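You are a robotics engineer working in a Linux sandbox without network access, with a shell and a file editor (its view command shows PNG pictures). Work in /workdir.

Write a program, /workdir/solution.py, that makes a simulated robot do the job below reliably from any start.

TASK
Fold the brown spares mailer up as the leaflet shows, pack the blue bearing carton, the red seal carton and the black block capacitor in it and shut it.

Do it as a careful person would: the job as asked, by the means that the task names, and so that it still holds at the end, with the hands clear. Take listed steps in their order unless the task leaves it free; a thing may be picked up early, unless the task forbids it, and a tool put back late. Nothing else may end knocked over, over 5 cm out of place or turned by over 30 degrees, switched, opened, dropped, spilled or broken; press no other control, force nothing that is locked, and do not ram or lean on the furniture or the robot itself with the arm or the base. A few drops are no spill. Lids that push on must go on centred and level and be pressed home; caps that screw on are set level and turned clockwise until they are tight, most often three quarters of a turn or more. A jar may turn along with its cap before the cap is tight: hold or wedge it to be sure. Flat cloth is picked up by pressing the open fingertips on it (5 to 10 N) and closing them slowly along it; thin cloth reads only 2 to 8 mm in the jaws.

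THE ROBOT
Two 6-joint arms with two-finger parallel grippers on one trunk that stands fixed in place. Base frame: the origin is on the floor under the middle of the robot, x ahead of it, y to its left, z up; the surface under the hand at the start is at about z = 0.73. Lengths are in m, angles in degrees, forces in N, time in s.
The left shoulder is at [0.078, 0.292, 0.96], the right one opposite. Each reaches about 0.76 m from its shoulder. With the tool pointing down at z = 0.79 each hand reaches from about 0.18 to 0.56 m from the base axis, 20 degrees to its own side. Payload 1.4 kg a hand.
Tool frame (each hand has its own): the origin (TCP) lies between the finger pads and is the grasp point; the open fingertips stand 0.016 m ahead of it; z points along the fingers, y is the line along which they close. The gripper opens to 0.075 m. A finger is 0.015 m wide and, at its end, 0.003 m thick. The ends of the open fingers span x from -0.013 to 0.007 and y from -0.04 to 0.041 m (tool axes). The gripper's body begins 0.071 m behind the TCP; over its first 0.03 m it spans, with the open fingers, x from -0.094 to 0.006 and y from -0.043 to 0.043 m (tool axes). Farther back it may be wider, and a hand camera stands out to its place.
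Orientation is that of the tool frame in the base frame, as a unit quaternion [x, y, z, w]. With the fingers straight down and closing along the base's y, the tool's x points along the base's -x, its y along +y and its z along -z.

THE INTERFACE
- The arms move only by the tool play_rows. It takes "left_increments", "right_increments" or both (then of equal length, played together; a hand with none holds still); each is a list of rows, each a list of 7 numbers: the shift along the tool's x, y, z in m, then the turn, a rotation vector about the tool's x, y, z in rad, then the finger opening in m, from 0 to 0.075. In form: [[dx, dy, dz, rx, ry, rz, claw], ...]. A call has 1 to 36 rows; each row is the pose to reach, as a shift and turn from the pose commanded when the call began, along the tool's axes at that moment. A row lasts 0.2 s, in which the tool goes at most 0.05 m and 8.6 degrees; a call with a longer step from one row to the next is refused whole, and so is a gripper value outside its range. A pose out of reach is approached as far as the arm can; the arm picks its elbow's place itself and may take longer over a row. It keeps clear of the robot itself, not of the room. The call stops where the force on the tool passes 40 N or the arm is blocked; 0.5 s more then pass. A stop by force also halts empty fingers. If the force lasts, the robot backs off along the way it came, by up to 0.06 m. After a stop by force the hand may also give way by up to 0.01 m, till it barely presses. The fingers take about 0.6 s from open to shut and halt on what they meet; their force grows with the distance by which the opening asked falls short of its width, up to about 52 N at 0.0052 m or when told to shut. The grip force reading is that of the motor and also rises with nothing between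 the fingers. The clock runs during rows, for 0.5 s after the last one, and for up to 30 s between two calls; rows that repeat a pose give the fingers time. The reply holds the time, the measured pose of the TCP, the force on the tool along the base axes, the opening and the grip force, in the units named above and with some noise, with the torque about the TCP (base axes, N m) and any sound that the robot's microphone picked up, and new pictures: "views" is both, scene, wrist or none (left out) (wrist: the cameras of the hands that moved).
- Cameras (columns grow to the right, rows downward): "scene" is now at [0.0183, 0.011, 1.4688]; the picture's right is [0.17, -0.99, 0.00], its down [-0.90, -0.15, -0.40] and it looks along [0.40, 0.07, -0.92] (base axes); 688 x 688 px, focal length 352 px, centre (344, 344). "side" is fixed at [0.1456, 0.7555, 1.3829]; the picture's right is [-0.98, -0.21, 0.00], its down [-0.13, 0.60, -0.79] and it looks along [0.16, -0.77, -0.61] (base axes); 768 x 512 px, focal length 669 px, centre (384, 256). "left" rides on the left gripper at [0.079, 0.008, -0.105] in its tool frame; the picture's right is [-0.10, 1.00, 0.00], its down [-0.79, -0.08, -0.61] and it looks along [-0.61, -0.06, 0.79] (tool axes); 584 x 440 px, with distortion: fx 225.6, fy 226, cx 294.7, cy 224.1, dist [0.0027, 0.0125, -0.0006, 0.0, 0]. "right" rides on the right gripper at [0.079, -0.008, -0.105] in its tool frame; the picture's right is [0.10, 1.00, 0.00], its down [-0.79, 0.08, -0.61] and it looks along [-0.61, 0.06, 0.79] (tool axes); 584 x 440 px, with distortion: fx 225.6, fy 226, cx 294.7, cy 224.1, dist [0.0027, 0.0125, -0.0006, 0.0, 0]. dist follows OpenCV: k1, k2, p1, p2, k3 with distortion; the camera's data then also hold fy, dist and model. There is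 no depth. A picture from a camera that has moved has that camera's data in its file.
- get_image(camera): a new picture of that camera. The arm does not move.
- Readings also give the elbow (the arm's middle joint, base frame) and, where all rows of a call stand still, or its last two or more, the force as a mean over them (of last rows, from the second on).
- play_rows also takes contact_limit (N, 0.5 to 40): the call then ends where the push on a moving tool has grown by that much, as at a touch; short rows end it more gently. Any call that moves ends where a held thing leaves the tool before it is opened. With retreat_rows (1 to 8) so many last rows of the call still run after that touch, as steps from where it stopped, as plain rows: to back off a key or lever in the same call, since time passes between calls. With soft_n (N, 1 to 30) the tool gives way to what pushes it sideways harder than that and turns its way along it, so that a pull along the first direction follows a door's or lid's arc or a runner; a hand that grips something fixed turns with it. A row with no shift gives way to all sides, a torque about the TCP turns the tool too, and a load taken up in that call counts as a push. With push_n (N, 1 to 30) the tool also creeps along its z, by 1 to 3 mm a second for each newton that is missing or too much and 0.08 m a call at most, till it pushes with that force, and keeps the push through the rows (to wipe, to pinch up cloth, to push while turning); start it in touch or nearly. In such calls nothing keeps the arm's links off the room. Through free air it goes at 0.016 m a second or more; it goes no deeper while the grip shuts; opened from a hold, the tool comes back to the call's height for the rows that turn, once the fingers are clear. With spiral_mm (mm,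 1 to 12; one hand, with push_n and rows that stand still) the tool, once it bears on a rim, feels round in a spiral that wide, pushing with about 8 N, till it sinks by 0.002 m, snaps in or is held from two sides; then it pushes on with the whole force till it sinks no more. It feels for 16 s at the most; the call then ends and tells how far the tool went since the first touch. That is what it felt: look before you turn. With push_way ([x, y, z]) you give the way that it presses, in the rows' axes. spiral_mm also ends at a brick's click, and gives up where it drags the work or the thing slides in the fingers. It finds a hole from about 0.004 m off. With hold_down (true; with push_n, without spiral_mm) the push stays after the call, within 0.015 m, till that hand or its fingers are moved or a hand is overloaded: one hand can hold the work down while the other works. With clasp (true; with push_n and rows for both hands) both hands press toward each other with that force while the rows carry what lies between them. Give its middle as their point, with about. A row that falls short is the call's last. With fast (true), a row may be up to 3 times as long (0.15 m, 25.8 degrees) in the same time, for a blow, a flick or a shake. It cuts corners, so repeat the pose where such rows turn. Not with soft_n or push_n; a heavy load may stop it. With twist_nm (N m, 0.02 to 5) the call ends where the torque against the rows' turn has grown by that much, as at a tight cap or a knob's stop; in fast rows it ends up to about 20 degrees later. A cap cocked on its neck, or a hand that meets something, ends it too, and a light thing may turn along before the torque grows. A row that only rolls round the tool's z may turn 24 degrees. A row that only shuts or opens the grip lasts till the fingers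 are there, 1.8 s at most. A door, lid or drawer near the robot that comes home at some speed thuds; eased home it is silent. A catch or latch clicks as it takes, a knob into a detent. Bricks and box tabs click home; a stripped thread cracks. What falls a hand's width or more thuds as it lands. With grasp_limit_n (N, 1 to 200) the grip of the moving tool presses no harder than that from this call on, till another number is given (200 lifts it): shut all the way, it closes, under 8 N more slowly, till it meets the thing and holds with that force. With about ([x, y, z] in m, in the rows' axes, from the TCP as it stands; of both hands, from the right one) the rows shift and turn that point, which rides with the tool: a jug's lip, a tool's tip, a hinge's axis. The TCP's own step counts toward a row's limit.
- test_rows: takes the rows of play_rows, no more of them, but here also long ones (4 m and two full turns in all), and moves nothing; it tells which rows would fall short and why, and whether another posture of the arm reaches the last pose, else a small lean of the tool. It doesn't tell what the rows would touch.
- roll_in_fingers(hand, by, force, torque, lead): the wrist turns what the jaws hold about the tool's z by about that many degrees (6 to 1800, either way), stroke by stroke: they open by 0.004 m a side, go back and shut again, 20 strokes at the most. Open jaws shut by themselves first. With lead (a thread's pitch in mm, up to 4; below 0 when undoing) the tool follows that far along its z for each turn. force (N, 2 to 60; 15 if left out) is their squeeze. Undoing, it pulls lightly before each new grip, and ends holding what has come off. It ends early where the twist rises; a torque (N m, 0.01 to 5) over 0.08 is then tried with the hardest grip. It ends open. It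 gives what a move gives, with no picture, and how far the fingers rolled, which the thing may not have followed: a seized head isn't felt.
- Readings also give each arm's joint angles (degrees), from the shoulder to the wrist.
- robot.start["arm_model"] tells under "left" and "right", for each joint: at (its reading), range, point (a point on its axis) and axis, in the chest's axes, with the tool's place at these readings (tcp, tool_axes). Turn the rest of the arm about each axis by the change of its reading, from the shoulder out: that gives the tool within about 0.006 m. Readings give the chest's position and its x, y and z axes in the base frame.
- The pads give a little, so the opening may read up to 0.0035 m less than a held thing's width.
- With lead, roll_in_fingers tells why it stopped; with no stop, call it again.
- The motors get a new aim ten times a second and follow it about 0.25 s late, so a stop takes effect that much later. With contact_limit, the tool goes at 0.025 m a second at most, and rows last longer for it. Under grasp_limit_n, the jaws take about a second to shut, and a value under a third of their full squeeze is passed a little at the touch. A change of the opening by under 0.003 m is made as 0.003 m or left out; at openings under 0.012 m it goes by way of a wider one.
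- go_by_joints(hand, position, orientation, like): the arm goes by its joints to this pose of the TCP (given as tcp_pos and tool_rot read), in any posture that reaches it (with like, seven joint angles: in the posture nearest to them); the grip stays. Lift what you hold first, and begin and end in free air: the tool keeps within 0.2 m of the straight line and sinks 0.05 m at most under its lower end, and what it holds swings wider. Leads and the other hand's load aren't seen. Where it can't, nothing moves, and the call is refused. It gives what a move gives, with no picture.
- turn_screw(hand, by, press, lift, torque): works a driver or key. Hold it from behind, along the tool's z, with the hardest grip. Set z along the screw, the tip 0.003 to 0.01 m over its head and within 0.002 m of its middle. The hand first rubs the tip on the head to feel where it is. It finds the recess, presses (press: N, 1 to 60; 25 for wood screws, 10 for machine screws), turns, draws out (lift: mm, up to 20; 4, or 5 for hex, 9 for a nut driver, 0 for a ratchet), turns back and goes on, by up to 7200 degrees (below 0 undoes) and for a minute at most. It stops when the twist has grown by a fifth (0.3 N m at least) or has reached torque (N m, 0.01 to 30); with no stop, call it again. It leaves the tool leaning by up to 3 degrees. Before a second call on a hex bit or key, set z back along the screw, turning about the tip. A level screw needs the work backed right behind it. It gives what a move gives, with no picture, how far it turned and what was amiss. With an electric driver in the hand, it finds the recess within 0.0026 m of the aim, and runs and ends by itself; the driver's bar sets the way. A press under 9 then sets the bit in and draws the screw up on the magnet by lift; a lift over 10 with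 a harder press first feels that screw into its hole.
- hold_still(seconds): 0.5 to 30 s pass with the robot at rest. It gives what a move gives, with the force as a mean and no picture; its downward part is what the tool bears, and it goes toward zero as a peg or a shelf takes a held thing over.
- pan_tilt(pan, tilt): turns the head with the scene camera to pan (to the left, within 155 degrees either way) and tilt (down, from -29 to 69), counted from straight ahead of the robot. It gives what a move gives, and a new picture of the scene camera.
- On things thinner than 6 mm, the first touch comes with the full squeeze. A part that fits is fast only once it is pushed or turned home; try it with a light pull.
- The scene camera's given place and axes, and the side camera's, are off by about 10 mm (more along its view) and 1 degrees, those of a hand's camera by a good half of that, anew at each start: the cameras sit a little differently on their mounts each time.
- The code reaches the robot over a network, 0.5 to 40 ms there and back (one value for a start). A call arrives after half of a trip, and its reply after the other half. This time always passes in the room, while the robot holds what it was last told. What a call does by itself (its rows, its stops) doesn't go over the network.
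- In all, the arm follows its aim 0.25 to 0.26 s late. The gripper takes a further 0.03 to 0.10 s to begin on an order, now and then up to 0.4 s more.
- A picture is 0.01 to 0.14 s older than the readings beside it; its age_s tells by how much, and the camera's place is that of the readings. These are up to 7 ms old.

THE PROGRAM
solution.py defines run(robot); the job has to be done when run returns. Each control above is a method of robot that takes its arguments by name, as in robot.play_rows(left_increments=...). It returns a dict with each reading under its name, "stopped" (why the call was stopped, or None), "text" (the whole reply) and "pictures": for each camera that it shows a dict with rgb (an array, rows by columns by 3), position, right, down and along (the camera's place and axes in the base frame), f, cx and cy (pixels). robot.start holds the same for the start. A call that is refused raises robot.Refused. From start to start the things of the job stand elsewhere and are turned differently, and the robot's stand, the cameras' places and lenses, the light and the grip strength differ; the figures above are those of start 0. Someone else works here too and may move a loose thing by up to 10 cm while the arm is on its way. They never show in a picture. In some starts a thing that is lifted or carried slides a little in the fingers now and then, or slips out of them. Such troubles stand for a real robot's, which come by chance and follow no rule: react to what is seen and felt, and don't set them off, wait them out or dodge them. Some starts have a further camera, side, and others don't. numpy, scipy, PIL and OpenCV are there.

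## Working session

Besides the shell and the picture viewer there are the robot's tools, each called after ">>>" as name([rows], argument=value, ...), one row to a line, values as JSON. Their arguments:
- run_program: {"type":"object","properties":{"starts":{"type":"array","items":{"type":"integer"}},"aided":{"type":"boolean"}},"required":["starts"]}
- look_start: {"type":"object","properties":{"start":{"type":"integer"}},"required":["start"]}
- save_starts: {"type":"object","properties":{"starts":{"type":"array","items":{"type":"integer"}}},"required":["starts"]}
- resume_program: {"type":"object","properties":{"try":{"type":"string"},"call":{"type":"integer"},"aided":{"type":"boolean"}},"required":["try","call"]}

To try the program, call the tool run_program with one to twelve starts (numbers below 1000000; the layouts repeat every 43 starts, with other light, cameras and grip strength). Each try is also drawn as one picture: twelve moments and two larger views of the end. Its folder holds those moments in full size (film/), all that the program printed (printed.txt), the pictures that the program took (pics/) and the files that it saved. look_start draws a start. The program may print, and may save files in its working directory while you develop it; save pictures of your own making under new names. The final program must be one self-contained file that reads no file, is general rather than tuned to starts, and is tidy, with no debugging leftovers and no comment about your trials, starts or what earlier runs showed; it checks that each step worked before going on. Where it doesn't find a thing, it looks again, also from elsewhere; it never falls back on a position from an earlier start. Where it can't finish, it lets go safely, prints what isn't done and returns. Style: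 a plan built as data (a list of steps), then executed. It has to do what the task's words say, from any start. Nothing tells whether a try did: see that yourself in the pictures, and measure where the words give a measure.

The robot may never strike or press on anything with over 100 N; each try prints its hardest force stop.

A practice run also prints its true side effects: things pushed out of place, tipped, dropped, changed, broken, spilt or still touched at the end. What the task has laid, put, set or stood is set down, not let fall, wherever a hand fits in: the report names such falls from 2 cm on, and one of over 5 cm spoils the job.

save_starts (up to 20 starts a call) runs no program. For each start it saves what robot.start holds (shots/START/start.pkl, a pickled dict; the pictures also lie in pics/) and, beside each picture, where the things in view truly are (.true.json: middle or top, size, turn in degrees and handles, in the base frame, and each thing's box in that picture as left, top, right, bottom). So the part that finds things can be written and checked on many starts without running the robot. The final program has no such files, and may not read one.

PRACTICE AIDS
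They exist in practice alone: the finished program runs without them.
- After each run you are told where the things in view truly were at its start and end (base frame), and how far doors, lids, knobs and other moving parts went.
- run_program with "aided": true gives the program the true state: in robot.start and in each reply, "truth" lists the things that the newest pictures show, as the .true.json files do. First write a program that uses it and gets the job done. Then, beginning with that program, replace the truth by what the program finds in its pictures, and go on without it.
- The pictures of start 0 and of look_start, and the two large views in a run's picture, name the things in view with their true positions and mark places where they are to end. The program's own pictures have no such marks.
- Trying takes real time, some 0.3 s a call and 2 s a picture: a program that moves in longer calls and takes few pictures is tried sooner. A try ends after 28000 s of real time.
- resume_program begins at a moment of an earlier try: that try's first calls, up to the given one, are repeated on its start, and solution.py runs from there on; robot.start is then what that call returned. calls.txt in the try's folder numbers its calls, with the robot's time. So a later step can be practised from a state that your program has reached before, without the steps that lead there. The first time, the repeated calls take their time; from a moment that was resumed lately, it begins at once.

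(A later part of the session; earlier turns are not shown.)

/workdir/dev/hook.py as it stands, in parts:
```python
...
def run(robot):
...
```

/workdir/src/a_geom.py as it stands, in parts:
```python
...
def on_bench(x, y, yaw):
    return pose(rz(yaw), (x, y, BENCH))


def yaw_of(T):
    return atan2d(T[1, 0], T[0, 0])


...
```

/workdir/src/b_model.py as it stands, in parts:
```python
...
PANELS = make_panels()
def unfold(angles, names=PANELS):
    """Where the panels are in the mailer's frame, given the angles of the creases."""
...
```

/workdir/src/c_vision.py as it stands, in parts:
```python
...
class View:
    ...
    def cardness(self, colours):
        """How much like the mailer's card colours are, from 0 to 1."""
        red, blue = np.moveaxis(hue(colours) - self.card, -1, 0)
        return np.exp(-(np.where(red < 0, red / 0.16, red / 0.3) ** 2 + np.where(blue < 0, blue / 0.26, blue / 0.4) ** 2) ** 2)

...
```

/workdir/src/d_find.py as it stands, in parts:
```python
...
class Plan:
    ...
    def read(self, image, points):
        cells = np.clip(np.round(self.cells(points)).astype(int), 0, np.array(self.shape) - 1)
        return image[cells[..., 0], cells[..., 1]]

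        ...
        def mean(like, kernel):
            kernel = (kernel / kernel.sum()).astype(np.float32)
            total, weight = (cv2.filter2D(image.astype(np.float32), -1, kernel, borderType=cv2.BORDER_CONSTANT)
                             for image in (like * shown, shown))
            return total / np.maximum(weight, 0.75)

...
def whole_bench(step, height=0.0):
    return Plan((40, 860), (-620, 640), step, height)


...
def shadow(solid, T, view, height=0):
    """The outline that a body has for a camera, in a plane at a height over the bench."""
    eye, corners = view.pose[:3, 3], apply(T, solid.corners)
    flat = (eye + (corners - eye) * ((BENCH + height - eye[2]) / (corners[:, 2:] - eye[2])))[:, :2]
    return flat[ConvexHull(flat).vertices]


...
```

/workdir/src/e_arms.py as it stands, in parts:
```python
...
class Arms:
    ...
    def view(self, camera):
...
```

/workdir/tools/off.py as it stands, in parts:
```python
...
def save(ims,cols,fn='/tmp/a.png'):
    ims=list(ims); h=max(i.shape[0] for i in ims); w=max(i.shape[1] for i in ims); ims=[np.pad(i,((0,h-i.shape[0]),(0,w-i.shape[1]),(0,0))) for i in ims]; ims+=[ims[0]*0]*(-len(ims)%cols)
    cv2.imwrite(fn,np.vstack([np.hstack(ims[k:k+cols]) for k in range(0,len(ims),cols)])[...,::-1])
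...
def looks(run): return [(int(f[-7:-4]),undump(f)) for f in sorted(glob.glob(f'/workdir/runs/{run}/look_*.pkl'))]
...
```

View /workdir/runs/122_start235/film.png

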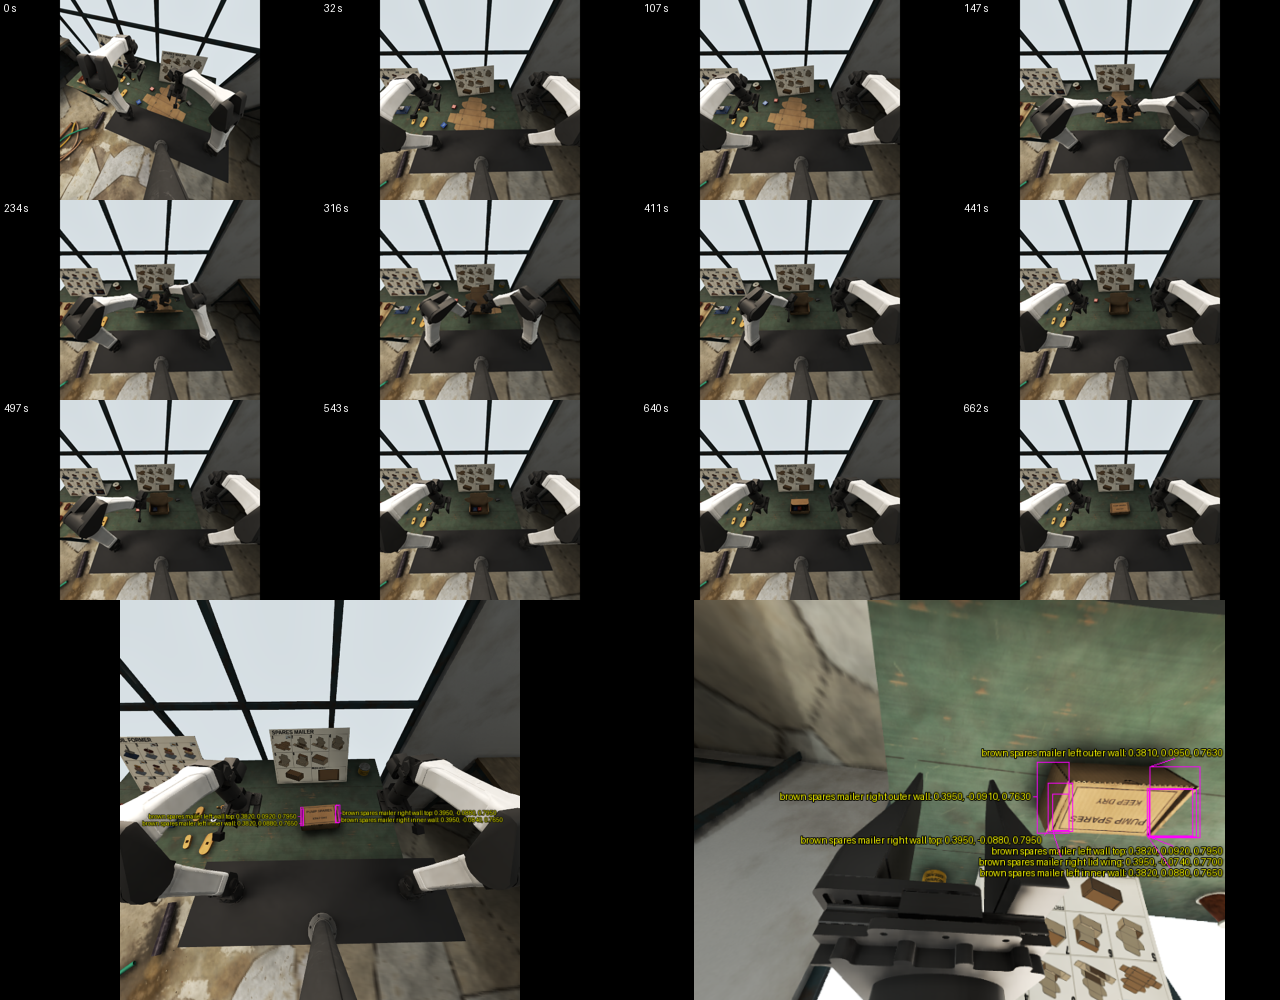

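```bash
cd /workdir; cat src/e_arms.py src/d_find.py
```

```text
# ---------------------------------------------------------------- the robot

SCENE = 0
CAMERAS = {SCENE: "scene", **HAND}
SAG = np.array([0, 0.07, 0.04, 0.4, 0, 0])


class Failed(Exception):
    """A step did not come out as it should."""


def expect(condition, complaint):
    if not condition:
        raise Failed(complaint)


def sag(side, q):
    """How far the joints give under the arm's weight beyond what their motors read."""
    T, places, ways = arm_at(side, q)
    centres = np.array([places[1:3].mean(0), places[2:4].mean(0), places[3], places[4], apply(T, (-35, 0, -100))])
    masses = np.array([1.5, 1.2, 0.5, 0.5, 1.0]) * (np.array([1, 2, 2, 3, 5]) >= np.arange(6)[:, None])
    levers = masses @ centres - masses.sum(1, keepdims=True) * places
    return SAG * -9.8e-3 * np.cross(ways, levers)[:, 2]


class Calibration:
    """Learns from pictures of the flat blank how the joints and the cameras really sit."""

    def __init__(self):
        self.joints = {side: np.zeros(6) for side in SIDES}
        self.mounts = {camera: np.zeros(6) for camera in CAMERAS}
        self.frames, self.sightings = [], []

    def true_tool(self, side, reading):
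        q = joints_for(side, reading)[0]
        return arm_at(side, q + self.joints[side] + sag(side, q))[0]

    def tool_to_ask(self, side, T):
        q = joints_for(side, T)[0]
        return T @ inv(arm_at(side, q)[0]) @ arm_at(side, q - self.joints[side] - sag(side, q))[0]

    def camera(self, camera, given, reading):
        if camera != SCENE:
            given = self.true_tool(camera, reading) @ inv(reading) @ given
        return given @ nudge(self.mounts[camera])

    def add(self, view, seen_from, covariance):
        """Notes from where a camera sees the blank, as it lies at the last of the frames."""
        noise = covariance + np.diag([0.4] * 3 + [0.15] * 3) ** 2
        self.sightings.append((view.camera, view.given, view.reading, len(self.frames) - 1,
                               inv(self.frames[-1]) @ seen_from, inv(np.linalg.cholesky(noise))))

    def solve(self):
        """Fits joints, mounts and frames to all sightings; returns how well these agree."""
        start = [frame.copy() for frame in self.frames]
        spread = np.array([3] * 12 + [12, 12, 12, 1.5, 1.5, 1.5] + [8, 8, 8, 1, 1, 1] * 2 + [100] * 3 * len(start))

        def misses(v):
            self.joints = dict(zip(SIDES, v[:12].reshape(2, 6)))
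            self.mounts = dict(zip((SCENE, *SIDES), v[12:30].reshape(3, 6)))
            self.frames = [frame @ nudge((x, y, 0, 0, 0, yaw)) for frame, (x, y, yaw) in zip(start, v[30:].reshape(-1, 3))]
            return np.concatenate([v / spread] + [scale @ nudge_of(inv(self.camera(*taken)) @ self.frames[number] @ seen)
                                                  for *taken, number, seen, scale in self.sightings])

        def weigh(miss, part):
            sizes = (miss[len(spread):].reshape(-1, 6) ** 2).mean(1)
            return np.r_[np.ones(len(spread)), np.repeat(1 / (1 + part * sizes / 4), 6)]

        v = np.r_[[*self.joints.values(), *(self.mounts[c] for c in (SCENE, *SIDES))]].ravel()
        v = np.r_[v, np.zeros(3 * len(start))]
        for _ in range(3):
            v = gauss_newton(misses, v, weigh)[0]
        return np.sqrt((misses(v)[len(spread):].reshape(-1, 6) ** 2).mean(1))


class Arms:
    """Moves and reads the robot in corrected poses.  A waypoint is a pose, an opening or a pair of both."""

    def __init__(self, robot):
        self.robot, self.reply = robot, robot.start
        self.calibration, self.hues = Calibration(), {}
        self.asked = {side: self.reading(side) for side in SIDES}
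        self.claw = {side: min(self.opening(side), 75) for side in SIDES}
        self.clicks = 0

    def call(self, name, **arguments):
        try:
            self.reply = getattr(self.robot, name)(**arguments)
        except self.robot.Refused as refusal:
            raise Failed(f"the robot refused a move ({refusal})")
        self.clicks += "click" in str(self.reply.get("heard", ""))

    def reading(self, side):
        return pose(Rotation.from_quat(self.reply[HAND[side] + "_tool_rot"]).as_matrix(),
                    np.multiply(self.reply[HAND[side] + "_tcp_pos"], 1000))

    def tool(self, side):
        return self.calibration.true_tool(side, self.reading(side))

    def aim(self, side):
        return self.calibration.true_tool(side, self.asked[side])

    def opening(self, side):
        return self.reply[HAND[side] + "_opening"] * 1000

    def squeeze(self, side):
        return self.reply[HAND[side] + "_finger_force"]

    def force(self, side):
        return np.array(self.reply[HAND[side] + "_force"])

    def completed(self, side, waypoint, T, opening):
        """The pose and the opening to ask for at a waypoint, which keeps what it does not tell."""
        if np.isscalar(waypoint):
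            return T, waypoint
        if isinstance(waypoint, tuple):
            waypoint, opening = waypoint
        return self.calibration.tool_to_ask(side, waypoint), opening

    def rows(self, paths, speed, spin):
        """The waypoints of the hands cut into rows that keep in step, and for each row its waypoint's number."""
        last = {side: (self.asked[side], self.claw[side]) for side in paths}
        rows, numbers = {side: [] for side in paths}, []
        for i in range(max(map(len, paths.values()))):
            ends = {side: self.completed(side, path[min(i, len(path) - 1)], *last[side]) for side, path in paths.items()}
            legs = [nudge_of(inv(last[side][0]) @ ends[side][0]) for side in paths]
            count = int(np.ceil(max(max(norm(leg[:3]) / speed, norm(leg[3:]) / spin, 0.1) for leg in legs) / 0.2))
            for side in paths:
                (A, a), (B, b) = last[side], ends[side]
                rows[side] += [(between(A, B, k / count), a + (b - a) * k / count) for k in range(1, count + 1)]
            last, numbers = ends, numbers + [i] * count
        return rows, numbers

    def anchor(self, side, T):
        """Tells the robot anew which pose a hand is asked to hold; rows count from there."""
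        try:
            self.call("go_by_joints", hand=HAND[side], position=(T[:3, 3] / 1000).tolist(),
                      orientation=Rotation.from_matrix(T[:3, :3]).as_quat().tolist(), like=self.reply[HAND[side] + "_joint angles"])
        except Failed:
            T = self.reading(side)
        self.asked[side] = self.reading(side) if self.reply["stopped"] else T

    def short(self, side):
        """What the robot says if the last row played was out of a hand's reach."""
        return "".join(text for key, text in self.reply.items() if key.startswith(HAND[side]) and "out of reach" in key)

    def play(self, rows, **options):
        """Plays rows of poses and openings.  If one is stopped or out of reach, which ends them, returns its number,
        why it was stopped and the hands that fell short."""
        for first in range(0, len(rows[min(rows)]), 36):
            increments = {}
            for side, steps in rows.items():
                back = inv(self.asked[side])
                increments[HAND[side] + "_increments"] = [
                    [*map(float, nudge_of(back @ T) * np.repeat([1e-3, np.pi / 180], 3)), float(np.clip(claw, 0, 75)) / 1000]
                    for T, claw in steps[first:first + 36]]
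            self.call("play_rows", **increments, **options)
            why, short = self.reply["stopped"], [side for side in rows if self.short(side)]
            row = re.search(r"row (\d+)", why or "".join(map(self.short, short)))
            count = min(first + (int(row[1]) if row else 36), len(steps))
            for side, steps in rows.items():
                self.asked[side], self.claw[side] = steps[count - 1]
            for side in sorted(SIDES, key=lambda side: side not in rows) if why else short:
                pushing = not why and norm(self.force(side)) > 6 and spare(side, self.asked[side]) > 3
                self.anchor(side, self.asked[side] if pushing or side not in rows else self.reading(side))
            if why or short:
                return count - 1, why, short
        return None

    def move(self, paths, speed=150, spin=35, dwell=0, may_stop=False, laden=False, **options):
        """Plays the waypoints of one hand or both, and returns whether they were played to the end.  A waypoint out of
        reach is left out.  Card that snaps away from the fingers stops the robot as a lost load would; only a laden
        hand takes that for one."""
        for _ in range(5):
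            rows, numbers = self.rows(paths, speed, spin)
            stop = self.play({side: steps + steps[-1:] * dwell for side, steps in rows.items()}, **options)
            if stop is None:
                return True
            row, why, short = stop
            if why and (laden or "left the tool" not in why):
                break
            number = numbers[min(row, len(numbers) - 1)]
            paths = {side: path[min(number, len(path) - 1) + (side in short):] for side, path in paths.items()}
            paths = {side: path for side, path in paths.items() if path}
            if not paths:
                return True
        expect(may_stop, why or "the hand cannot reach that far")
        return False

    def view(self, camera):
        view = View(self.robot.get_image(camera=CAMERAS[camera])["pictures"][CAMERAS[camera]])
        view.camera, view.reading = camera, None if camera == SCENE else self.reading(camera)
        view.pose = self.calibration.camera(camera, view.given, view.reading)
        view.blockers = [(BEAM, np.eye(4))] + [body for side in SIDES for body in
                                               arm_solids(side, self.tool(side), self.opening(side), side != camera)]
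        if camera not in self.hues:
            self.hues[camera] = guess_hues(view)
        view.bench, view.card = self.hues[camera]
        return view
# ---------------------------------------------------------------- finding things on the bench

class Plan:
    """A level grid over the bench: rows go along x, columns along y."""

    def __init__(self, xs, ys, step, height=0.0):
        self.step, self.origin = step, np.array([xs[0], ys[0]])
        self.x, self.y = np.meshgrid(np.arange(*xs, step), np.arange(*ys, step), indexing="ij")
        self.grid, self.shape = np.stack([self.x, self.y, np.full(self.x.shape, BENCH + height)], -1), self.x.shape

    def cells(self, points):
        return (np.asarray(points)[..., :2] - self.origin) / self.step

    def mask(self, polygons, grown=0):
        mask = np.zeros(self.shape, np.uint8)
        for polygon in polygons:
            cv2.fillConvexPoly(mask, np.round(self.cells(polygon)[:, ::-1] * 16).astype(np.int32), 1, shift=4)
        return self.distance(mask) <= grown

    def distance(self, mask):
        return np.minimum(cv2.distanceTransform((mask == 0).astype(np.uint8), cv2.DIST_L2, 5), 1e4) * self.step

    def read(self, image, points):
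        cells = np.clip(np.round(self.cells(points)).astype(int), 0, np.array(self.shape) - 1)
        return image[cells[..., 0], cells[..., 1]]

    def match(self, thing, ground, shown, polygons, ring):
        """How much the inside of a shape looks like the thing and a ring round it like the ground."""
        half = (np.abs(np.vstack(polygons)[:, :2]).max() + ring) // self.step + 1
        stamp = Plan(*[(-half * self.step, (half + 0.5) * self.step)] * 2, self.step)
        inside = stamp.mask(polygons)

        def mean(like, kernel):
            kernel = (kernel / kernel.sum()).astype(np.float32)
            total, weight = (cv2.filter2D(image.astype(np.float32), -1, kernel, borderType=cv2.BORDER_CONSTANT)
                             for image in (like * shown, shown))
            return total / np.maximum(weight, 0.75)

        return mean(thing, inside) + mean(ground, stamp.mask(polygons, ring) & ~inside) - 1

    def best(self, thing, ground, shown, shape_at, yaws, ring, allowed=True):
        """The score and pose of the best match of a shape that may be turned by any of the yaws."""
        found = []
        for yaw in yaws:
            scores = np.where(allowed, self.match(thing, ground, shown, shape_at(yaw), ring), -1)
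            found.append((scores.max(), on_bench(self.x.flat[scores.argmax()], self.y.flat[scores.argmax()], yaw)))
        return max(found, key=lambda pair: pair[0])


def whole_bench(step, height=0.0):
    return Plan((40, 860), (-620, 640), step, height)


def footprint(frame):
    return [apply(frame, np.pad(panel.outline, ((0, 0), (0, 1)))) for panel in PANELS.values()]


def shadow(solid, T, view, height=0):
    """The outline that a body has for a camera, in a plane at a height over the bench."""
    eye, corners = view.pose[:3, 3], apply(T, solid.corners)
    flat = (eye + (corners - eye) * ((BENCH + height - eye[2]) / (corners[:, 2:] - eye[2])))[:, :2]
    return flat[ConvexHull(flat).vertices]


def greenest(hues):
    """The middle of the greenest cluster of hues, which is the bench's."""
    return np.median(hues[np.abs(hues[:, 0] - np.percentile(hues[:, 0], 18)) < 0.09], axis=0)


def guess_hues(view):
    """The hues of bench and card, roughly, before it is known where the blank lies."""
    colours, shown = view.plan(Plan((330, 600), (-320, 450), 6).grid)
    bench = greenest(hue(colours[shown] if shown.sum() > 50 else colours.reshape(-1, 3)))
    return bench, bench + (0.35, 0.16)


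def measure_hues(views, frame):
    """The hues of bench and card in views of a flat blank whose place is known."""
    plan = Plan(*[(c - 300, c + 300) for c in frame[:2, 3]], 6)
    outside = plan.distance(plan.mask(footprint(frame)))
    inside = plan.distance(outside > 0) > 10
    looks = [view.plan(plan.grid) for view in views]
    around, card = (np.vstack([hue(colours[shown & where]) for colours, shown in looks])
                    for where in ((outside > 15) & (outside < 70), inside))
    return greenest(around), np.median(card, axis=0)


def find_blank(view):
    """Where the flat blank lies, or None."""
    plan = whole_bench(5, CARD)
    colours, shown = view.plan(plan.grid)
    like = view.cardness(colours)
    _, frame = plan.best(like, 1 - like, shown, lambda yaw: footprint(pose(rz(yaw))), range(-180, 180, 5), 25)
    camera, fit = sight_blank(view, frame)
    if fit.share < 0.4 or fit.support < 30:
        return None
    return on_bench(*fit.frame[:2, 3], yaw_of(fit.frame))


def follow(view, frame, angles):
    """Where the mailer is by its silhouette, if that is clearly not where it was."""
    plan = whole_bench(5)
    colours, shown = view.plan(plan.grid)
    like = view.cardness(colours)

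    def best(near, radius, turns):
        def shapes(yaw):
            return [shadow(PANELS[name].solid, on_bench(*near[:2, 3], yaw) @ P, view) - near[:2, 3] for name, P in unfold(angles).items()]

        within = np.hypot(plan.x - near[0, 3], plan.y - near[1, 3]) <= radius
        return plan.best(like, 1 - like, shown, shapes, yaw_of(near) + np.array(turns), 20, within)

    score, seen = best(best(frame, 150, range(-48, 49, 8))[1], 25, range(-8, 9, 2))
    return seen if score > max(best(frame, 8, (-3, 0, 3))[0] + 0.06, 0.6) else frame


def sight_blank(view, frame, search=0):
    """The camera pose from which a flat blank at `frame` would look as it does in the view."""
    camera, outline = view.pose, Outline(view, frame, {})
    if search and len(outline.owner):
        moves = np.mgrid[-search:search + 1:4, -search:search + 1:4].reshape(2, -1).T
        inside, outside = (view.cardness(view.colours(outline.pixels + way * outline.normals + moves[:, None])) for way in (-6, 6))
        right, down = np.degrees(moves[(inside - outside).mean(1).argmax()] / view.focal) * 0.8
        camera = camera @ nudge((0, 0, 0, down, -right, 0))
    fit = EdgeFit([view], lambda v: (view.pose @ inv(camera @ nudge(v)) @ frame, {}), (12, 12, 12, 3, 3, 3),
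                  (20, 16, 12, 8, 5, 4, 3) if search else (8, 5, 4, 3, 3))
    return camera @ nudge(fit.v), fit


class Part:
    """One of the things to pack: its size (it is held across the first), where it goes into the box and where it
    comes to lie there, clear of the lid's wings."""

    def __init__(self, name, side, size, slots, lean, likeness):
        self.name, self.side, self.size, self.slots, self.lean, self.likeness = name, side, size, slots, lean, likeness
        self.solid = Solid(block((-size[0] / 2, size[0] / 2), (-size[1] / 2, size[1] / 2), (0, size[2])))
        self.period = 90 if size[0] == size[1] else 180

    def footprint(self, frame):
        return apply(frame, self.solid.corners[[0, 2, 6, 4]])

    def match(self, view, plan, around, yaws, allowed, gleam=0.3):
        """`gleam` tells how much a pale colour counts, as a top has that mirrors the light."""
        colours, shown = view.plan(plan.grid)
        hues, bench, card = np.moveaxis(hue(colours) - view.bench, -1, 0), view.benchness(colours), view.cardness(colours)
        like = np.maximum(self.likeness(*hues), gleam * greyness(*hues, 0.3) * (1 - np.maximum(bench, card)))
        ground = np.maximum(bench, 0.7 * np.maximum(card, 1 - like)) - 0.7 * like
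        return plan.best(like, ground, shown, lambda yaw: [shadow(self.solid, around @ pose(rz(yaw)), view, self.size[2]) - around[:2, 3]],
                         yaws, 9, allowed)

    def find_near(self, view, frame, radius, step, gleam=0.3):
        """The score and pose of the part within a radius of where it is thought to be."""
        x, y = frame[:2, 3]
        half = radius + 60
        plan = Plan((x - half, x + half), (y - half, y + half), step, self.size[2])
        near = np.hypot(plan.x - x, plan.y - y) <= radius
        return self.match(view, plan, on_bench(x, y, 0), np.arange(0, self.period, 2.5 * step), near, gleam)

    def sight(self, view, frame):
        """The pose of the part in a view from near by, or None.  If it was moved, it must be known by its colour."""
        (stayed, here), (moved, there) = self.find_near(view, frame, 24, 3, 0.8), self.find_near(view, frame, 130, 4)
        score, seen = self.find_near(view, there if moved > max(stayed + 0.1, 0.4) else here, 6, 1, 0.8)
        return seen if score > 0.2 else None

    def find(self, view):
        """The score and pose of the part anywhere within its hand's reach."""
        plan = whole_bench(4, self.size[2] / 2)
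        within = norm((plan.grid - shoulder(self.side))[..., :2], axis=-1) < 730
        _, frame = self.match(view, plan, on_bench(*view.pose[:2, 3], 0), range(0, self.period, 30), within)
        return self.find_near(view, frame, 14, 2)

    def search(self, views):
        """The score and pose of the part, where the views have their say on each other's best guesses."""
        guesses = [self.find(view)[1] for view in views]
        checks = [[self.find_near(view, guess, 14, 2) for view in views] for guess in guesses]
        return max(max(checks, key=lambda check: sum(max(score, 0) ** 2 for score, _ in check)), key=lambda pair: pair[0])


def greyness(red, blue, within=0.09):
    return rise(-np.hypot(red - 0.15, blue + 0.17), -within - 0.08, -within)


def blueness(red, blue):
    return rise(-blue, 0.25, 0.38)


def redness(red, blue):
    return rise(red, 0.25, 0.4) * rise(0.1 * red - blue, 0, 0.1)


BLUE = Part("blue bearing carton", LEFT, (44, 44, 17), (-42, -42), 7, blueness)
RED = Part("red seal carton", LEFT, (38, 38, 20), (9, 5), 0, redness)
BLACK = Part("black block capacitor", RIGHT, (32, 48, 19), (53, 41), -10, greyness)
PARTS = (BLUE, RED, BLACK)
```

```bash
cd /workdir; cat tools/off.py | head -60; ls runs/122_start235/pics | head -30; ls pics | head; ls dev
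```

```text
import glob,sys,json,time
_src='\n\n'.join(open(f).read() for f in sorted(glob.glob('/workdir/src/*.py')))+open('/workdir/dev/hook.py').read()
exec(compile(_src,'src','exec'))
def overlay(v,fit=None,S=2,crop=None,k=0):
    im=cv2.resize(((v.rgb/255.)**.7*255).astype('uint8'),None,fx=S,fy=S,interpolation=cv2.INTER_CUBIC)
    if fit:
        o=fit.outlines[k]; w=fit.weights[sum(len(x.owner) for x in fit.outlines[:k]):]
        for p,k,c in zip(o.pixels,w,o.on_card): cv2.circle(im,tuple(int(x) for x in np.round(((p+.5)*S-.5)*8)),8,((0,255,255) if c else (0,255,0)) if k>.3 else (255,0,0),-1,shift=3)
    if crop: im=im[int(crop[1]*S):int(crop[3]*S),int(crop[0]*S):int(crop[2]*S)]
    return im
def save(ims,cols,fn='/tmp/a.png'):
    ims=list(ims); h=max(i.shape[0] for i in ims); w=max(i.shape[1] for i in ims); ims=[np.pad(i,((0,h-i.shape[0]),(0,w-i.shape[1]),(0,0))) for i in ims]; ims+=[ims[0]*0]*(-len(ims)%cols)
    cv2.imwrite(fn,np.vstack([np.hstack(ims[k:k+cols]) for k in range(0,len(ims),cols)])[...,::-1])
def job_of(run,step='end'): return undump(f'/workdir/runs/{run}/state_{step if step=="end" else "%02d"%step}.pkl')[0]
def looks(run): return [(int(f[-7:-4]),undump(f)) for f in sorted(glob.glob(f'/workdir/runs/{run}/look_*.pkl'))]
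def gaps(job,side,T,opening,angles,skip=(),lim=6):
    """near panels: signed gap of panel points to the arm's solids"""
    out={}
    for n,P in unfold(angles).items():
        if n in skip: continue
        p=PANELS[n]; xs=np.mgrid[p.outline[:,0].min():p.outline[:,0].max()+1:3,p.outline[:,1].min():p.outline[:,1].max()+1:3].reshape(2,-1).T
        xs=np.c_[xs,np.zeros(len(xs))]; xs=xs[(xs@p.solid.planes[:,:3].T+p.solid.planes[:,3]).max(1)<=0.01]; xs=np.vstack([xs,p.rim[:,0]])
        pts=apply(job.frame@P,xs); g=[s.gap(Q,pts)-1.5 for s,Q in arm_solids(side,T,opening)]
        if min(g)<lim: out[short(n)]=(round(min(g)),int(np.argmin(g)))
    return out
def logof(run): return pickle.load(open(f'/workdir/runs/{run}/log.pkl','rb'))
def dense(n,step=4):
    p=PANELS[n]; xs=np.mgrid[p.outline[:,0].min():p.outline[:,0].max()+1:step,p.outline[:,1].min():p.outline[:,1].max()+1:step].reshape(2,-1).T
    xs=np.c_[xs,np.zeros(len(xs))]; xs=xs[(xs@p.solid.planes[:,:3].T+p.solid.planes[:,3]).max(1)<=0.01]; return np.vstack([xs,p.rim[:,0]])
DENSE={n:dense(n,8) for n in PANELS}
def cloud(angles,names,frame=WORK): return np.vstack([apply(frame@P,DENSE[n]) for n,P in unfold(angles,names).items()])
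def clear(side,T,opening,pts,skip=()): return min(s.gap(Q,pts) for i,(s,Q) in enumerate(arm_solids(side,T,opening)[:12]) if i not in skip)-1.5
def floor_gap(side,T,opening,skip=(0,3)): return min(apply(Q,s.corners)[:,2].min() for i,(s,Q) in enumerate(arm_solids(side,T,opening)[:12]) if i not in skip)-BENCH
def show(run,a,b,step):
    j=job_of(run,step); F=j.frame
    for n,nm,kw,r in logof(run):
        if nm=='play_rows' and a<=n<=b:
            j.arms.reply=r; o=f'{n} '
            for g in SIDES:
                if HAND[g]+'_increments' in kw: o+=f"{HAND[g][0]}{np.round(apply(inv(F),apply(j.arms.tool(g),TIP))).astype(int).tolist()} o{j.arms.opening(g):.1f} g{j.arms.squeeze(g):.0f} F{np.round(F[:3,:3].T@j.arms.force(g)).astype(int).tolist()} "
            print(o.replace(', ',','))
def wshow(run,a,b,step):
    j=job_of(run,step)
    for n,nm,kw,r in logof(run):
        if nm=='play_rows' and a<=n<=b:
            j.arms.reply=r; o=f'{n} '
            for g in SIDES:
                if HAND[g]+'_increments' in kw: o+=f"{HAND[g][0]}{np.round(apply(j.arms.tool(g),TIP)-(0,0,BENCH)).astype(int).tolist()} o{j.arms.opening(g):.1f} g{j.arms.squeeze(g):.0f} F{np.round(j.arms.force(g)).astype(int).tolist()} "
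            print(o.replace(', ',','))
def view_of(run,pic,step='end',opening=62):
    j=job_of(run,step); d=json.load(open(f'/workdir/runs/{run}/pics/{pic}.json')); d['rgb']=cv2.imread(f'/workdir/runs/{run}/pics/{pic}.png')[...,::-1]
    v=View(d); side=LEFT if 'left' in pic else RIGHT; o=[w for w in looks(run)[0][1]['views'] if w.camera==side][0]
    v.camera=side; v.reading=v.given@inv(inv(o.reading)@o.given); c=j.arms.calibration; v.pose=c.camera(side,v.given,v.reading)
    v.blockers=[(BEAM,np.eye(4))]+arm_solids(side,c.true_tool(side,v.reading),opening,False); v.bench,v.card=j.arms.hues[side]; return v
000_left.json
000_left.png
000_right.json
000_right.png
000_scene.json
000_scene.png
000_side.json
000_side.png
002_scene.json
002_scene.png
003_scene.json
003_scene.png
004_scene.json
004_scene.png
005_left.json
005_left.png
006_right.json
006_right.png
008_left.json
008_left.png
009_right.json
009_right.png
012_left.json
012_left.png
013_right.json
013_right.png
015_left.json
015_left.png
016_right.json
016_right.png
e1.py
e10.py
e11.py
e12.py
e13.py
e14.py
e15.py
e16.py
e17.py
e18.py
e19.py
e2.py
e20.py
e21.py
e22.py
e23.py
e24.py
e25.py
e26.py
e27.py
e28.py
e29.py
e3.py
e30.py
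e31.py
e32.py
e33.py
e34.py
e4.py
e5.py
e6.py
e7.py
e8.py
e9.py
hook.py
kin.py
lib0.py
st.py
x.py
y.py
```

```bash
cd /workdir; cat src/c_vision.py
```

```text
# ---------------------------------------------------------------- pictures

class View:
    """A picture, its camera's pose and the bodies that may stand in its way."""

    def __init__(self, picture):
        self.rgb = cv2.GaussianBlur(np.asarray(picture["rgb"], np.float32), (0, 0), 0.6)
        self.given = pose(np.column_stack([picture[k] for k in ("right", "down", "along")]),
                          np.multiply(picture["position"], 1000))
        self.given[:3, :3] = Rotation.from_matrix(self.given[:3, :3]).as_matrix()
        self.pose = self.given
        self.focal = np.array([picture["f"], picture.get("fy", picture["f"])])
        self.centre = np.array([picture["cx"], picture["cy"]]) - 0.5
        self.dist = np.array(picture.get("dist", np.zeros(5)), float)
        self.blockers = []
        self.bench = self.card = np.zeros(2)

    def project(self, points, camera=None):
        p = apply(inv(self.pose if camera is None else camera), points)
        xy = np.clip(p[:, :2] / np.maximum(p[:, 2:], 1e-3), -3, 3)
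        k1, k2, p1, p2, k3 = self.dist
        x, y = xy.T
        r2 = x * x + y * y
        xy = xy * (1 + r2 * (k1 + r2 * (k2 + r2 * k3)))[:, None]
        xy += np.column_stack([2 * p1 * x * y + p2 * (r2 + 2 * x * x), p1 * (r2 + 2 * y * y) + 2 * p2 * x * y])
        return xy * self.focal + self.centre

    def rays(self, pixels):
        xy = cv2.undistortPoints(((np.asarray(pixels, float) - self.centre) / self.focal).reshape(-1, 1, 2),
                                 np.eye(3), self.dist).reshape(-1, 2)
        return unit(np.column_stack([xy, np.ones(len(xy))])) @ self.pose[:3, :3].T

    def holds(self, pixels, border=3):
        return ((pixels > border) & (pixels < np.array(self.rgb.shape[1::-1]) - 1 - border)).all(-1)

    def colours(self, pixels):
        pixels = np.asarray(pixels, np.float32)
        rows = pixels.reshape(len(pixels), -1, 2)
        return cv2.remap(self.rgb, rows, None, cv2.INTER_LINEAR, borderMode=cv2.BORDER_REPLICATE).reshape(*pixels.shape[:-1], 3)

    def hidden(self, points, margin=6.0):
        """Which points the robot hides, or nearly."""
        eye = self.pose[:3, 3]
        far = norm(points - eye, axis=1)
        rays, near = (points - eye) / far[:, None], np.full(len(points), np.inf)
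        for solid, T in self.blockers:
            near = np.minimum(near, solid.hit(T, eye, rays, margin))
        return near < far

    def plan(self, grid):
        """The colours at a grid of points, and which of the points are in sight."""
        pixels = self.project(grid.reshape(-1, 3)).reshape(*grid.shape[:2], 2)
        coarse = grid[1::3, 1::3]
        covered = self.hidden(coarse.reshape(-1, 3)).reshape(coarse.shape[:2])
        covered = cv2.resize(covered.astype(np.float32), grid.shape[1::-1]) > 0.1
        ahead = (grid - self.pose[:3, 3]) @ self.pose[:3, 2] > 20
        return self.colours(pixels), self.holds(pixels) & ahead & ~covered

    def cardness(self, colours):
        """How much like the mailer's card colours are, from 0 to 1."""
        red, blue = np.moveaxis(hue(colours) - self.card, -1, 0)
        return np.exp(-(np.where(red < 0, red / 0.16, red / 0.3) ** 2 + np.where(blue < 0, blue / 0.26, blue / 0.4) ** 2) ** 2)

    def benchness(self, colours):
        """How much like the bench top colours are, from 0 to 1."""
        red, blue = np.moveaxis(hue(colours) - self.bench, -1, 0)
        return rise(-red, -0.17, -0.05) * rise(blue, -0.16, -0.06)


def rise(values, low, high):
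    return np.clip((values - low) / (high - low), 0, 1)


def hue(colours):
    """The logarithms of red over green and of green over blue."""
    logs = np.log(colours + 4)
    return logs[..., :2] - logs[..., 1:]


def first_panel(frame, angles, eye, rays):
    """The distance to the mailer along each ray, and the number of the panel that is met."""
    far = np.array([PANELS[name].solid.hit(frame @ T, eye, rays) for name, T in unfold(angles).items()])
    return far.min(0), far.argmin(0)


class Outline:
    """The points on the rims of the mailer's panels that a view should show as edges."""

    def __init__(self, view, frame, angles):
        eye, poses = view.pose[:3, 3], unfold(angles)
        owner = np.concatenate([np.full(len(p.rim), i) for i, p in enumerate(PANELS.values())])
        rim = np.concatenate([p.rim for p in PANELS.values()])
        T = np.array([frame @ P for P in poses.values()])[owner]
        local, along, out = (np.einsum("nij,nj->ni", T[:, :3, :3], rim[:, k]) for k in range(3))
        facing = np.einsum("ni,ni->n", unit(eye - local - T[:, :3, 3]), T[:, :3, 2])
        flat = rim[:, 0] + np.sign(facing)[:, None] * UP * CARD / 2
        points = np.einsum("nij,nj->ni", T[:, :3, :3], flat) + T[:, :3, 3]
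        pixels = view.project(points)
        normals = unit(view.project(points + along) - pixels) @ np.array([[0, 1], [-1, 0]])
        normals *= np.sign(np.einsum("ni,ni->n", normals, view.project(points + out) - pixels))[:, None]
        keep = np.flatnonzero(view.holds(pixels) & (np.abs(facing) > 0.15) & ((points - eye) @ view.pose[:3, 2] > 30))
        keep = keep[~view.hidden(points[keep])]
        crease = np.zeros(0, bool)
        if len(keep):
            far = norm(points[keep] - eye, axis=1)
            step = np.maximum(2, 5 * view.focal[0] / far)[:, None] * normals[keep]
            inside, own = first_panel(frame, angles, eye, view.rays(pixels[keep] - step))
            beyond, other = first_panel(frame, angles, eye, view.rays(pixels[keep] + step))
            faces = np.array([(frame @ P)[:3, 2] for P in poses.values()])
            level = np.abs(np.einsum("ni,ni->n", faces[own], faces[other])) > 0.94
            crease = np.isfinite(beyond)
            shown = (own == owner[keep]) & np.isfinite(inside) & ~(crease & (level | (beyond < far - 25)))
            keep, crease = keep[shown], crease[shown]
        self.owner, self.flat, self.pixels, self.normals = owner[keep], flat[keep], pixels[keep], normals[keep]
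        self.on_card = crease

    def points(self, poses):
        T = poses[self.owner]
        return np.einsum("nij,nj->ni", T[:, :3, :3], self.flat) + T[:, :3, 3]

    def responses(self, view, reach):
        """Offsets along the normals, and how much like the expected edge the picture is at each."""
        offsets = np.arange(-reach - 2, reach + 2.25, 0.5)
        line = self.pixels[:, None] + offsets[None, :, None] * self.normals[:, None]
        sideways = (self.normals @ np.array([[0, 1], [-1, 0]]))[:, None]
        colours = sum(view.colours(line + k * sideways) for k in (-1, 0, 1)) / 3
        card, red = view.cardness(colours), colours[..., 0]
        inner, outer = card[:, :-8], card[:, 8:]
        step = (red[:, 2:-6] - red[:, 6:-2]) / (np.maximum(red[:, :-8], red[:, 8:]).max(1, keepdims=True) + 10)
        rim = np.maximum(step, -0.5 * step) * inner * (1 - 0.8 * outer)
        return offsets[4:-4], np.where(self.on_card[:, None], np.abs(step) * inner * outer, rim), np.abs(step)

    def search(self, view, reach):
        """Where the picture has each edge, and how sure that is."""
        offsets, score, slope = self.responses(view, reach)
        peak = (slope[:, 1:-1] >= slope[:, :-2]) & (slope[:, 1:-1] >= slope[:, 2:])
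        score = score[:, 1:-1] * peak
        best = (score * np.exp(-0.5 * (offsets[1:-1] / reach) ** 2)).argmax(1)
        rows = np.arange(len(best))
        a, b, c = (slope[rows, best + k] for k in range(3))
        found = offsets[best + 1] + 0.25 * np.clip((c - a) / (2 * b - a - c + 1e-6), -1, 1)
        return self.pixels + found[:, None] * self.normals, np.clip(score[rows, best] / 0.15, 0, 1)


def gauss_newton(misses, v, weigh):
    """One robust least-squares step; weigh(miss, round) gives the weight of each miss."""
    miss = misses(v)
    slopes = np.column_stack([(misses(v + 0.05 * e) - miss) / 0.05 for e in np.eye(len(v))])
    step = np.zeros(len(v))
    for part in np.linspace(0, 1, 6):
        weights = weigh(miss + slopes @ step, part)
        normal = slopes.T * weights @ slopes
        step = -np.linalg.solve(normal, slopes.T @ (weights * miss))
    return v + step, weights, inv(normal)


class EdgeFit:
    """Fits the mailer to the edges in some views.  place(v) gives the mailer's frame and crease
    angles for the unknowns v, which lie within about `spread` of zero."""

    def __init__(self, views, place, spread, reaches):
        self.v, count = np.zeros(len(spread)), len(spread)
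        for reach in reaches:
            self.outlines = [Outline(view, *place(self.v)) for view in views]
            seen = [(view, outline, *outline.search(view, reach))
                    for view, outline in zip(views, self.outlines) if len(outline.owner)]
            sure = np.concatenate([[]] + [s[3] for s in seen])

            def misses(v):
                frame, angles = place(v)
                poses = np.array([frame @ P for P in unfold(angles).values()])
                return np.concatenate([v / spread] + [((view.project(outline.points(poses)) - found) * outline.normals).sum(1)
                                                      for view, outline, found, _ in seen])

            def weigh(miss, part):
                return np.r_[np.ones(count), sure / (1 + (miss[count:] * 4 ** part / reach) ** 2) ** 2]

            self.v, weights, self.covariance = gauss_newton(misses, self.v, weigh)
        self.weights, self.owner = weights[count:], np.concatenate([o.owner for o in self.outlines])
        self.support = self.weights.sum()
        self.share = self.support / max(len(self.weights), 1)
        self.frame, self.angles = place(self.v)


def cover(view, frame, angles):
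    """How well the mailer's silhouette covers what looks like card, and nothing else."""
    pixels = np.mgrid[3:view.rgb.shape[1]:5, 3:view.rgb.shape[0]:5].reshape(2, -1).T
    eye, rays = view.pose[:3, 3], view.rays(pixels)
    far = first_panel(frame, angles, eye, rays)[0]
    inside = np.isfinite(far)
    return (view.cardness(view.colours(pixels)) - 0.5)[inside] @ ~view.hidden(eye + rays[inside] * far[inside, None])


def locate(views, frame, angles, creases):
    """Fits the mailer's frame and crease angles to the views; creases tells how far each may be off."""
    def place(v):
        return frame @ nudge((v[0], v[1], 0, 0, 0, v[2])), {**angles, **{name: angles[name] + d for name, d in zip(creases, v[3:])}}

    return EdgeFit(views, place, (8, 8, 3, *creases.values()), (12, 9, 6, 4, 4))
```

```bash
cd /workdir; cat > /tmp/fs.py <<'P'
exec(open('/workdir/tools/off.py').read())
from multiprocessing import Pool
def sc(view, frame, angles):
    plan = whole_bench(5)
    colours, shown = view.plan(plan.grid)
    like = view.cardness(colours)
    def best(near, radius, turns):
        def shapes(yaw):
            return [shadow(PANELS[name].solid, on_bench(*near[:2, 3], yaw) @ P, view) - near[:2, 3] for name, P in unfold(angles).items()]
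        within = np.hypot(plan.x - near[0, 3], plan.y - near[1, 3]) <= radius
        return plan.best(like, 1 - like, shown, shapes, yaw_of(near) + np.array(turns), 20, within)
    return best(frame, 8, (-3, 0, 3))[0]
def one(run):
    out=[]
    for n,L in looks(run):
        if L['caller'] in ('locate','_spylocate') and ('pack' in L['step'] or 'lid' in L['step'] or 'raise the front' in L['step']):
            out.append(f"{L['step'][:6].strip()}:{sc(L['views'][0],L['frame'],L['angles']):.2f}")
    return run[4:]+' '+' '.join(out)
runs=[r[14:] for r in sorted(glob.glob('/workdir/runs/12[02]_start*'))]
with Pool(6) as p:
    for o in p.map(one,runs): print(o)
P
time python /tmp/fs.py; nproc
```

```text
start215 raise:-0.29 pack t:0.93 pack t:0.89 pack t:0.84 hold t:0.84 hold t:0.83 crease:0.67 shut t:0.83
start216 raise:-0.27 pack t:0.92 pack t:0.87 pack t:0.84 hold t:0.83 hold t:0.80 crease:0.73 shut t:0.85
start217 raise:-0.25 pack t:0.92 pack t:0.87 pack t:0.84 hold t:0.82 hold t:0.79 crease:0.72 shut t:0.93
start218 raise:-0.29 pack t:0.90 pack t:0.88 pack t:0.84 hold t:0.82 hold t:0.77 crease:0.68 shut t:0.83
start219 raise:-0.28 pack t:0.89 pack t:0.85 pack t:0.82 hold t:-0.00 hold t:-0.01 hold t:-0.00 hold t:0.00
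start220 raise:-0.25 pack t:0.91 pack t:0.88 pack t:0.85 hold t:0.84 hold t:0.81 crease:0.62 shut t:0.89
start221 raise:-0.28 pack t:0.95 pack t:0.89 pack t:0.86 hold t:0.84 hold t:0.82 crease:0.62 shut t:0.84
start222 raise:-0.25 pack t:0.93 pack t:0.88 pack t:0.85 hold t:0.84 hold t:0.79 crease:0.55 shut t:0.93
start223 raise:-0.26 pack t:0.94 pack t:0.91 pack t:0.86 hold t:0.85 hold t:0.79 crease:0.57 shut t:0.91
start224 raise:-0.25 pack t:0.91 pack t:0.86 pack t:0.83 hold t:0.82 hold t:0.80 crease:0.66 shut t:0.90
start225 raise:-0.29 pack t:0.92 pack t:0.89 pack t:0.86 hold t:0.84 hold t:0.82 crease:0.60 shut t:0.88
start226 raise:-0.21 pack t:0.92 pack t:0.87 pack t:0.84 hold t:0.83 hold t:0.76 crease:0.70 shut t:0.92
start227 raise:-0.24 pack t:0.89 pack t:0.86 pack t:0.82 hold t:0.80 hold t:0.79 crease:0.46 shut t:0.89
start228 raise:-0.25 pack t:0.90 pack t:0.83 pack t:0.80 hold t:0.78 hold t:0.76 crease:0.69 shut t:0.88
start229 raise:-0.24 pack t:0.92 pack t:0.87 pack t:0.84 hold t:0.82 hold t:0.82 crease:0.64 shut t:0.91
start230 raise:-0.33 pack t:0.92 pack t:0.88 pack t:0.85 hold t:0.83 hold t:0.79 crease:0.56 shut t:0.83
start231 raise:-0.28 pack t:0.90 pack t:0.85 pack t:0.80 hold t:0.78 hold t:0.75 crease:0.57 shut t:0.90
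start232 raise:-0.26 pack t:0.91 pack t:0.88 pack t:0.85 hold t:0.83 hold t:0.79 crease:0.63 shut t:0.92
start233 raise:-0.30 pack t:0.90 pack t:0.92 pack t:0.88 pack t:0.85 hold t:0.83 hold t:0.78 crease:0.65 shut t:0.83
start234 raise:-0.37 pack t:0.92 pack t:0.88 pack t:0.85 hold t:0.83 hold t:0.80 crease:0.67 shut t:0.85
start235 raise:-0.25 pack t:0.90 pack t:0.89 pack t:0.85 pack t:0.84 pack t:0.81 hold t:0.79 hold t:0.78 crease:0.50 shut t:0.87
start236 raise:-0.29 pack t:0.88 pack t:0.84 pack t:0.81 hold t:0.80 hold t:0.78 crease:0.66 shut t:0.90
start237 raise:-0.21 pack t:0.93 pack t:0.87 pack t:0.85 hold t:0.84 hold t:0.83 crease:0.60 shut t:0.90
start238 raise:-0.28 pack t:0.91 pack t:0.87 pack t:0.84 hold t:0.83 hold t:0.82 crease:0.68 shut t:0.83
2
real	0m11.303s
user	0m17.679s
sys	0m3.610s
```

```bash
cd /workdir; python - <<'P'
exec(open('/workdir/tools/off.py').read())
import cv2
# sharpest view of the leaflet: scene camera crop, plus a wrist view
im=cv2.imread('runs/122_start235/pics/003_scene.png')
print(im.shape)
import glob
best=[]
for f in sorted(glob.glob('runs/122_start235/pics/0[0-3]*_*t.png')):
    a=cv2.imread(f); g=cv2.cvtColor(a,cv2.COLOR_BGR2HSV); m=((g[...,1]<50)&(g[...,2]>140)).mean(); best.append((m,f))
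print(sorted(best)[-6:])
P
ls /tmp/*.png | head -20
```

```text
(688, 688, 3)
[(0.20938278331257784, 'runs/122_start235/pics/026_right.png'), (0.21001323163138233, 'runs/122_start235/pics/000_left.png'), (0.2419676214196762, 'runs/122_start235/pics/025_left.png'), (0.2639243462017435, 'runs/122_start235/pics/020_right.png'), (0.29430261519302614, 'runs/122_start235/pics/030_right.png'), (0.3398700186799502, 'runs/122_start235/pics/029_left.png')]
/tmp/a.png
/tmp/b.png
/tmp/c.png
/tmp/r1.png
/tmp/r3.png
```

```bash
cd /workdir; python - <<'P'
exec(open('/workdir/tools/off.py').read())
ims=[cv2.imread(f'runs/122_start235/pics/{n}.png')[...,::-1] for n in ('029_left','030_right')]
save([cv2.resize(cv2.rotate(np.ascontiguousarray(i),cv2.ROTATE_180),None,fx=1.3,fy=1.3,interpolation=cv2.INTER_CUBIC) for i in ims],2)
a=cv2.imread('runs/122_start235/pics/003_scene.png'); c=cv2.resize(a[210:330,245:405],None,fx=6,fy=6,interpolation=cv2.INTER_CUBIC); cv2.imwrite('/tmp/b.png',c)
P
```

```text
(no output)
```

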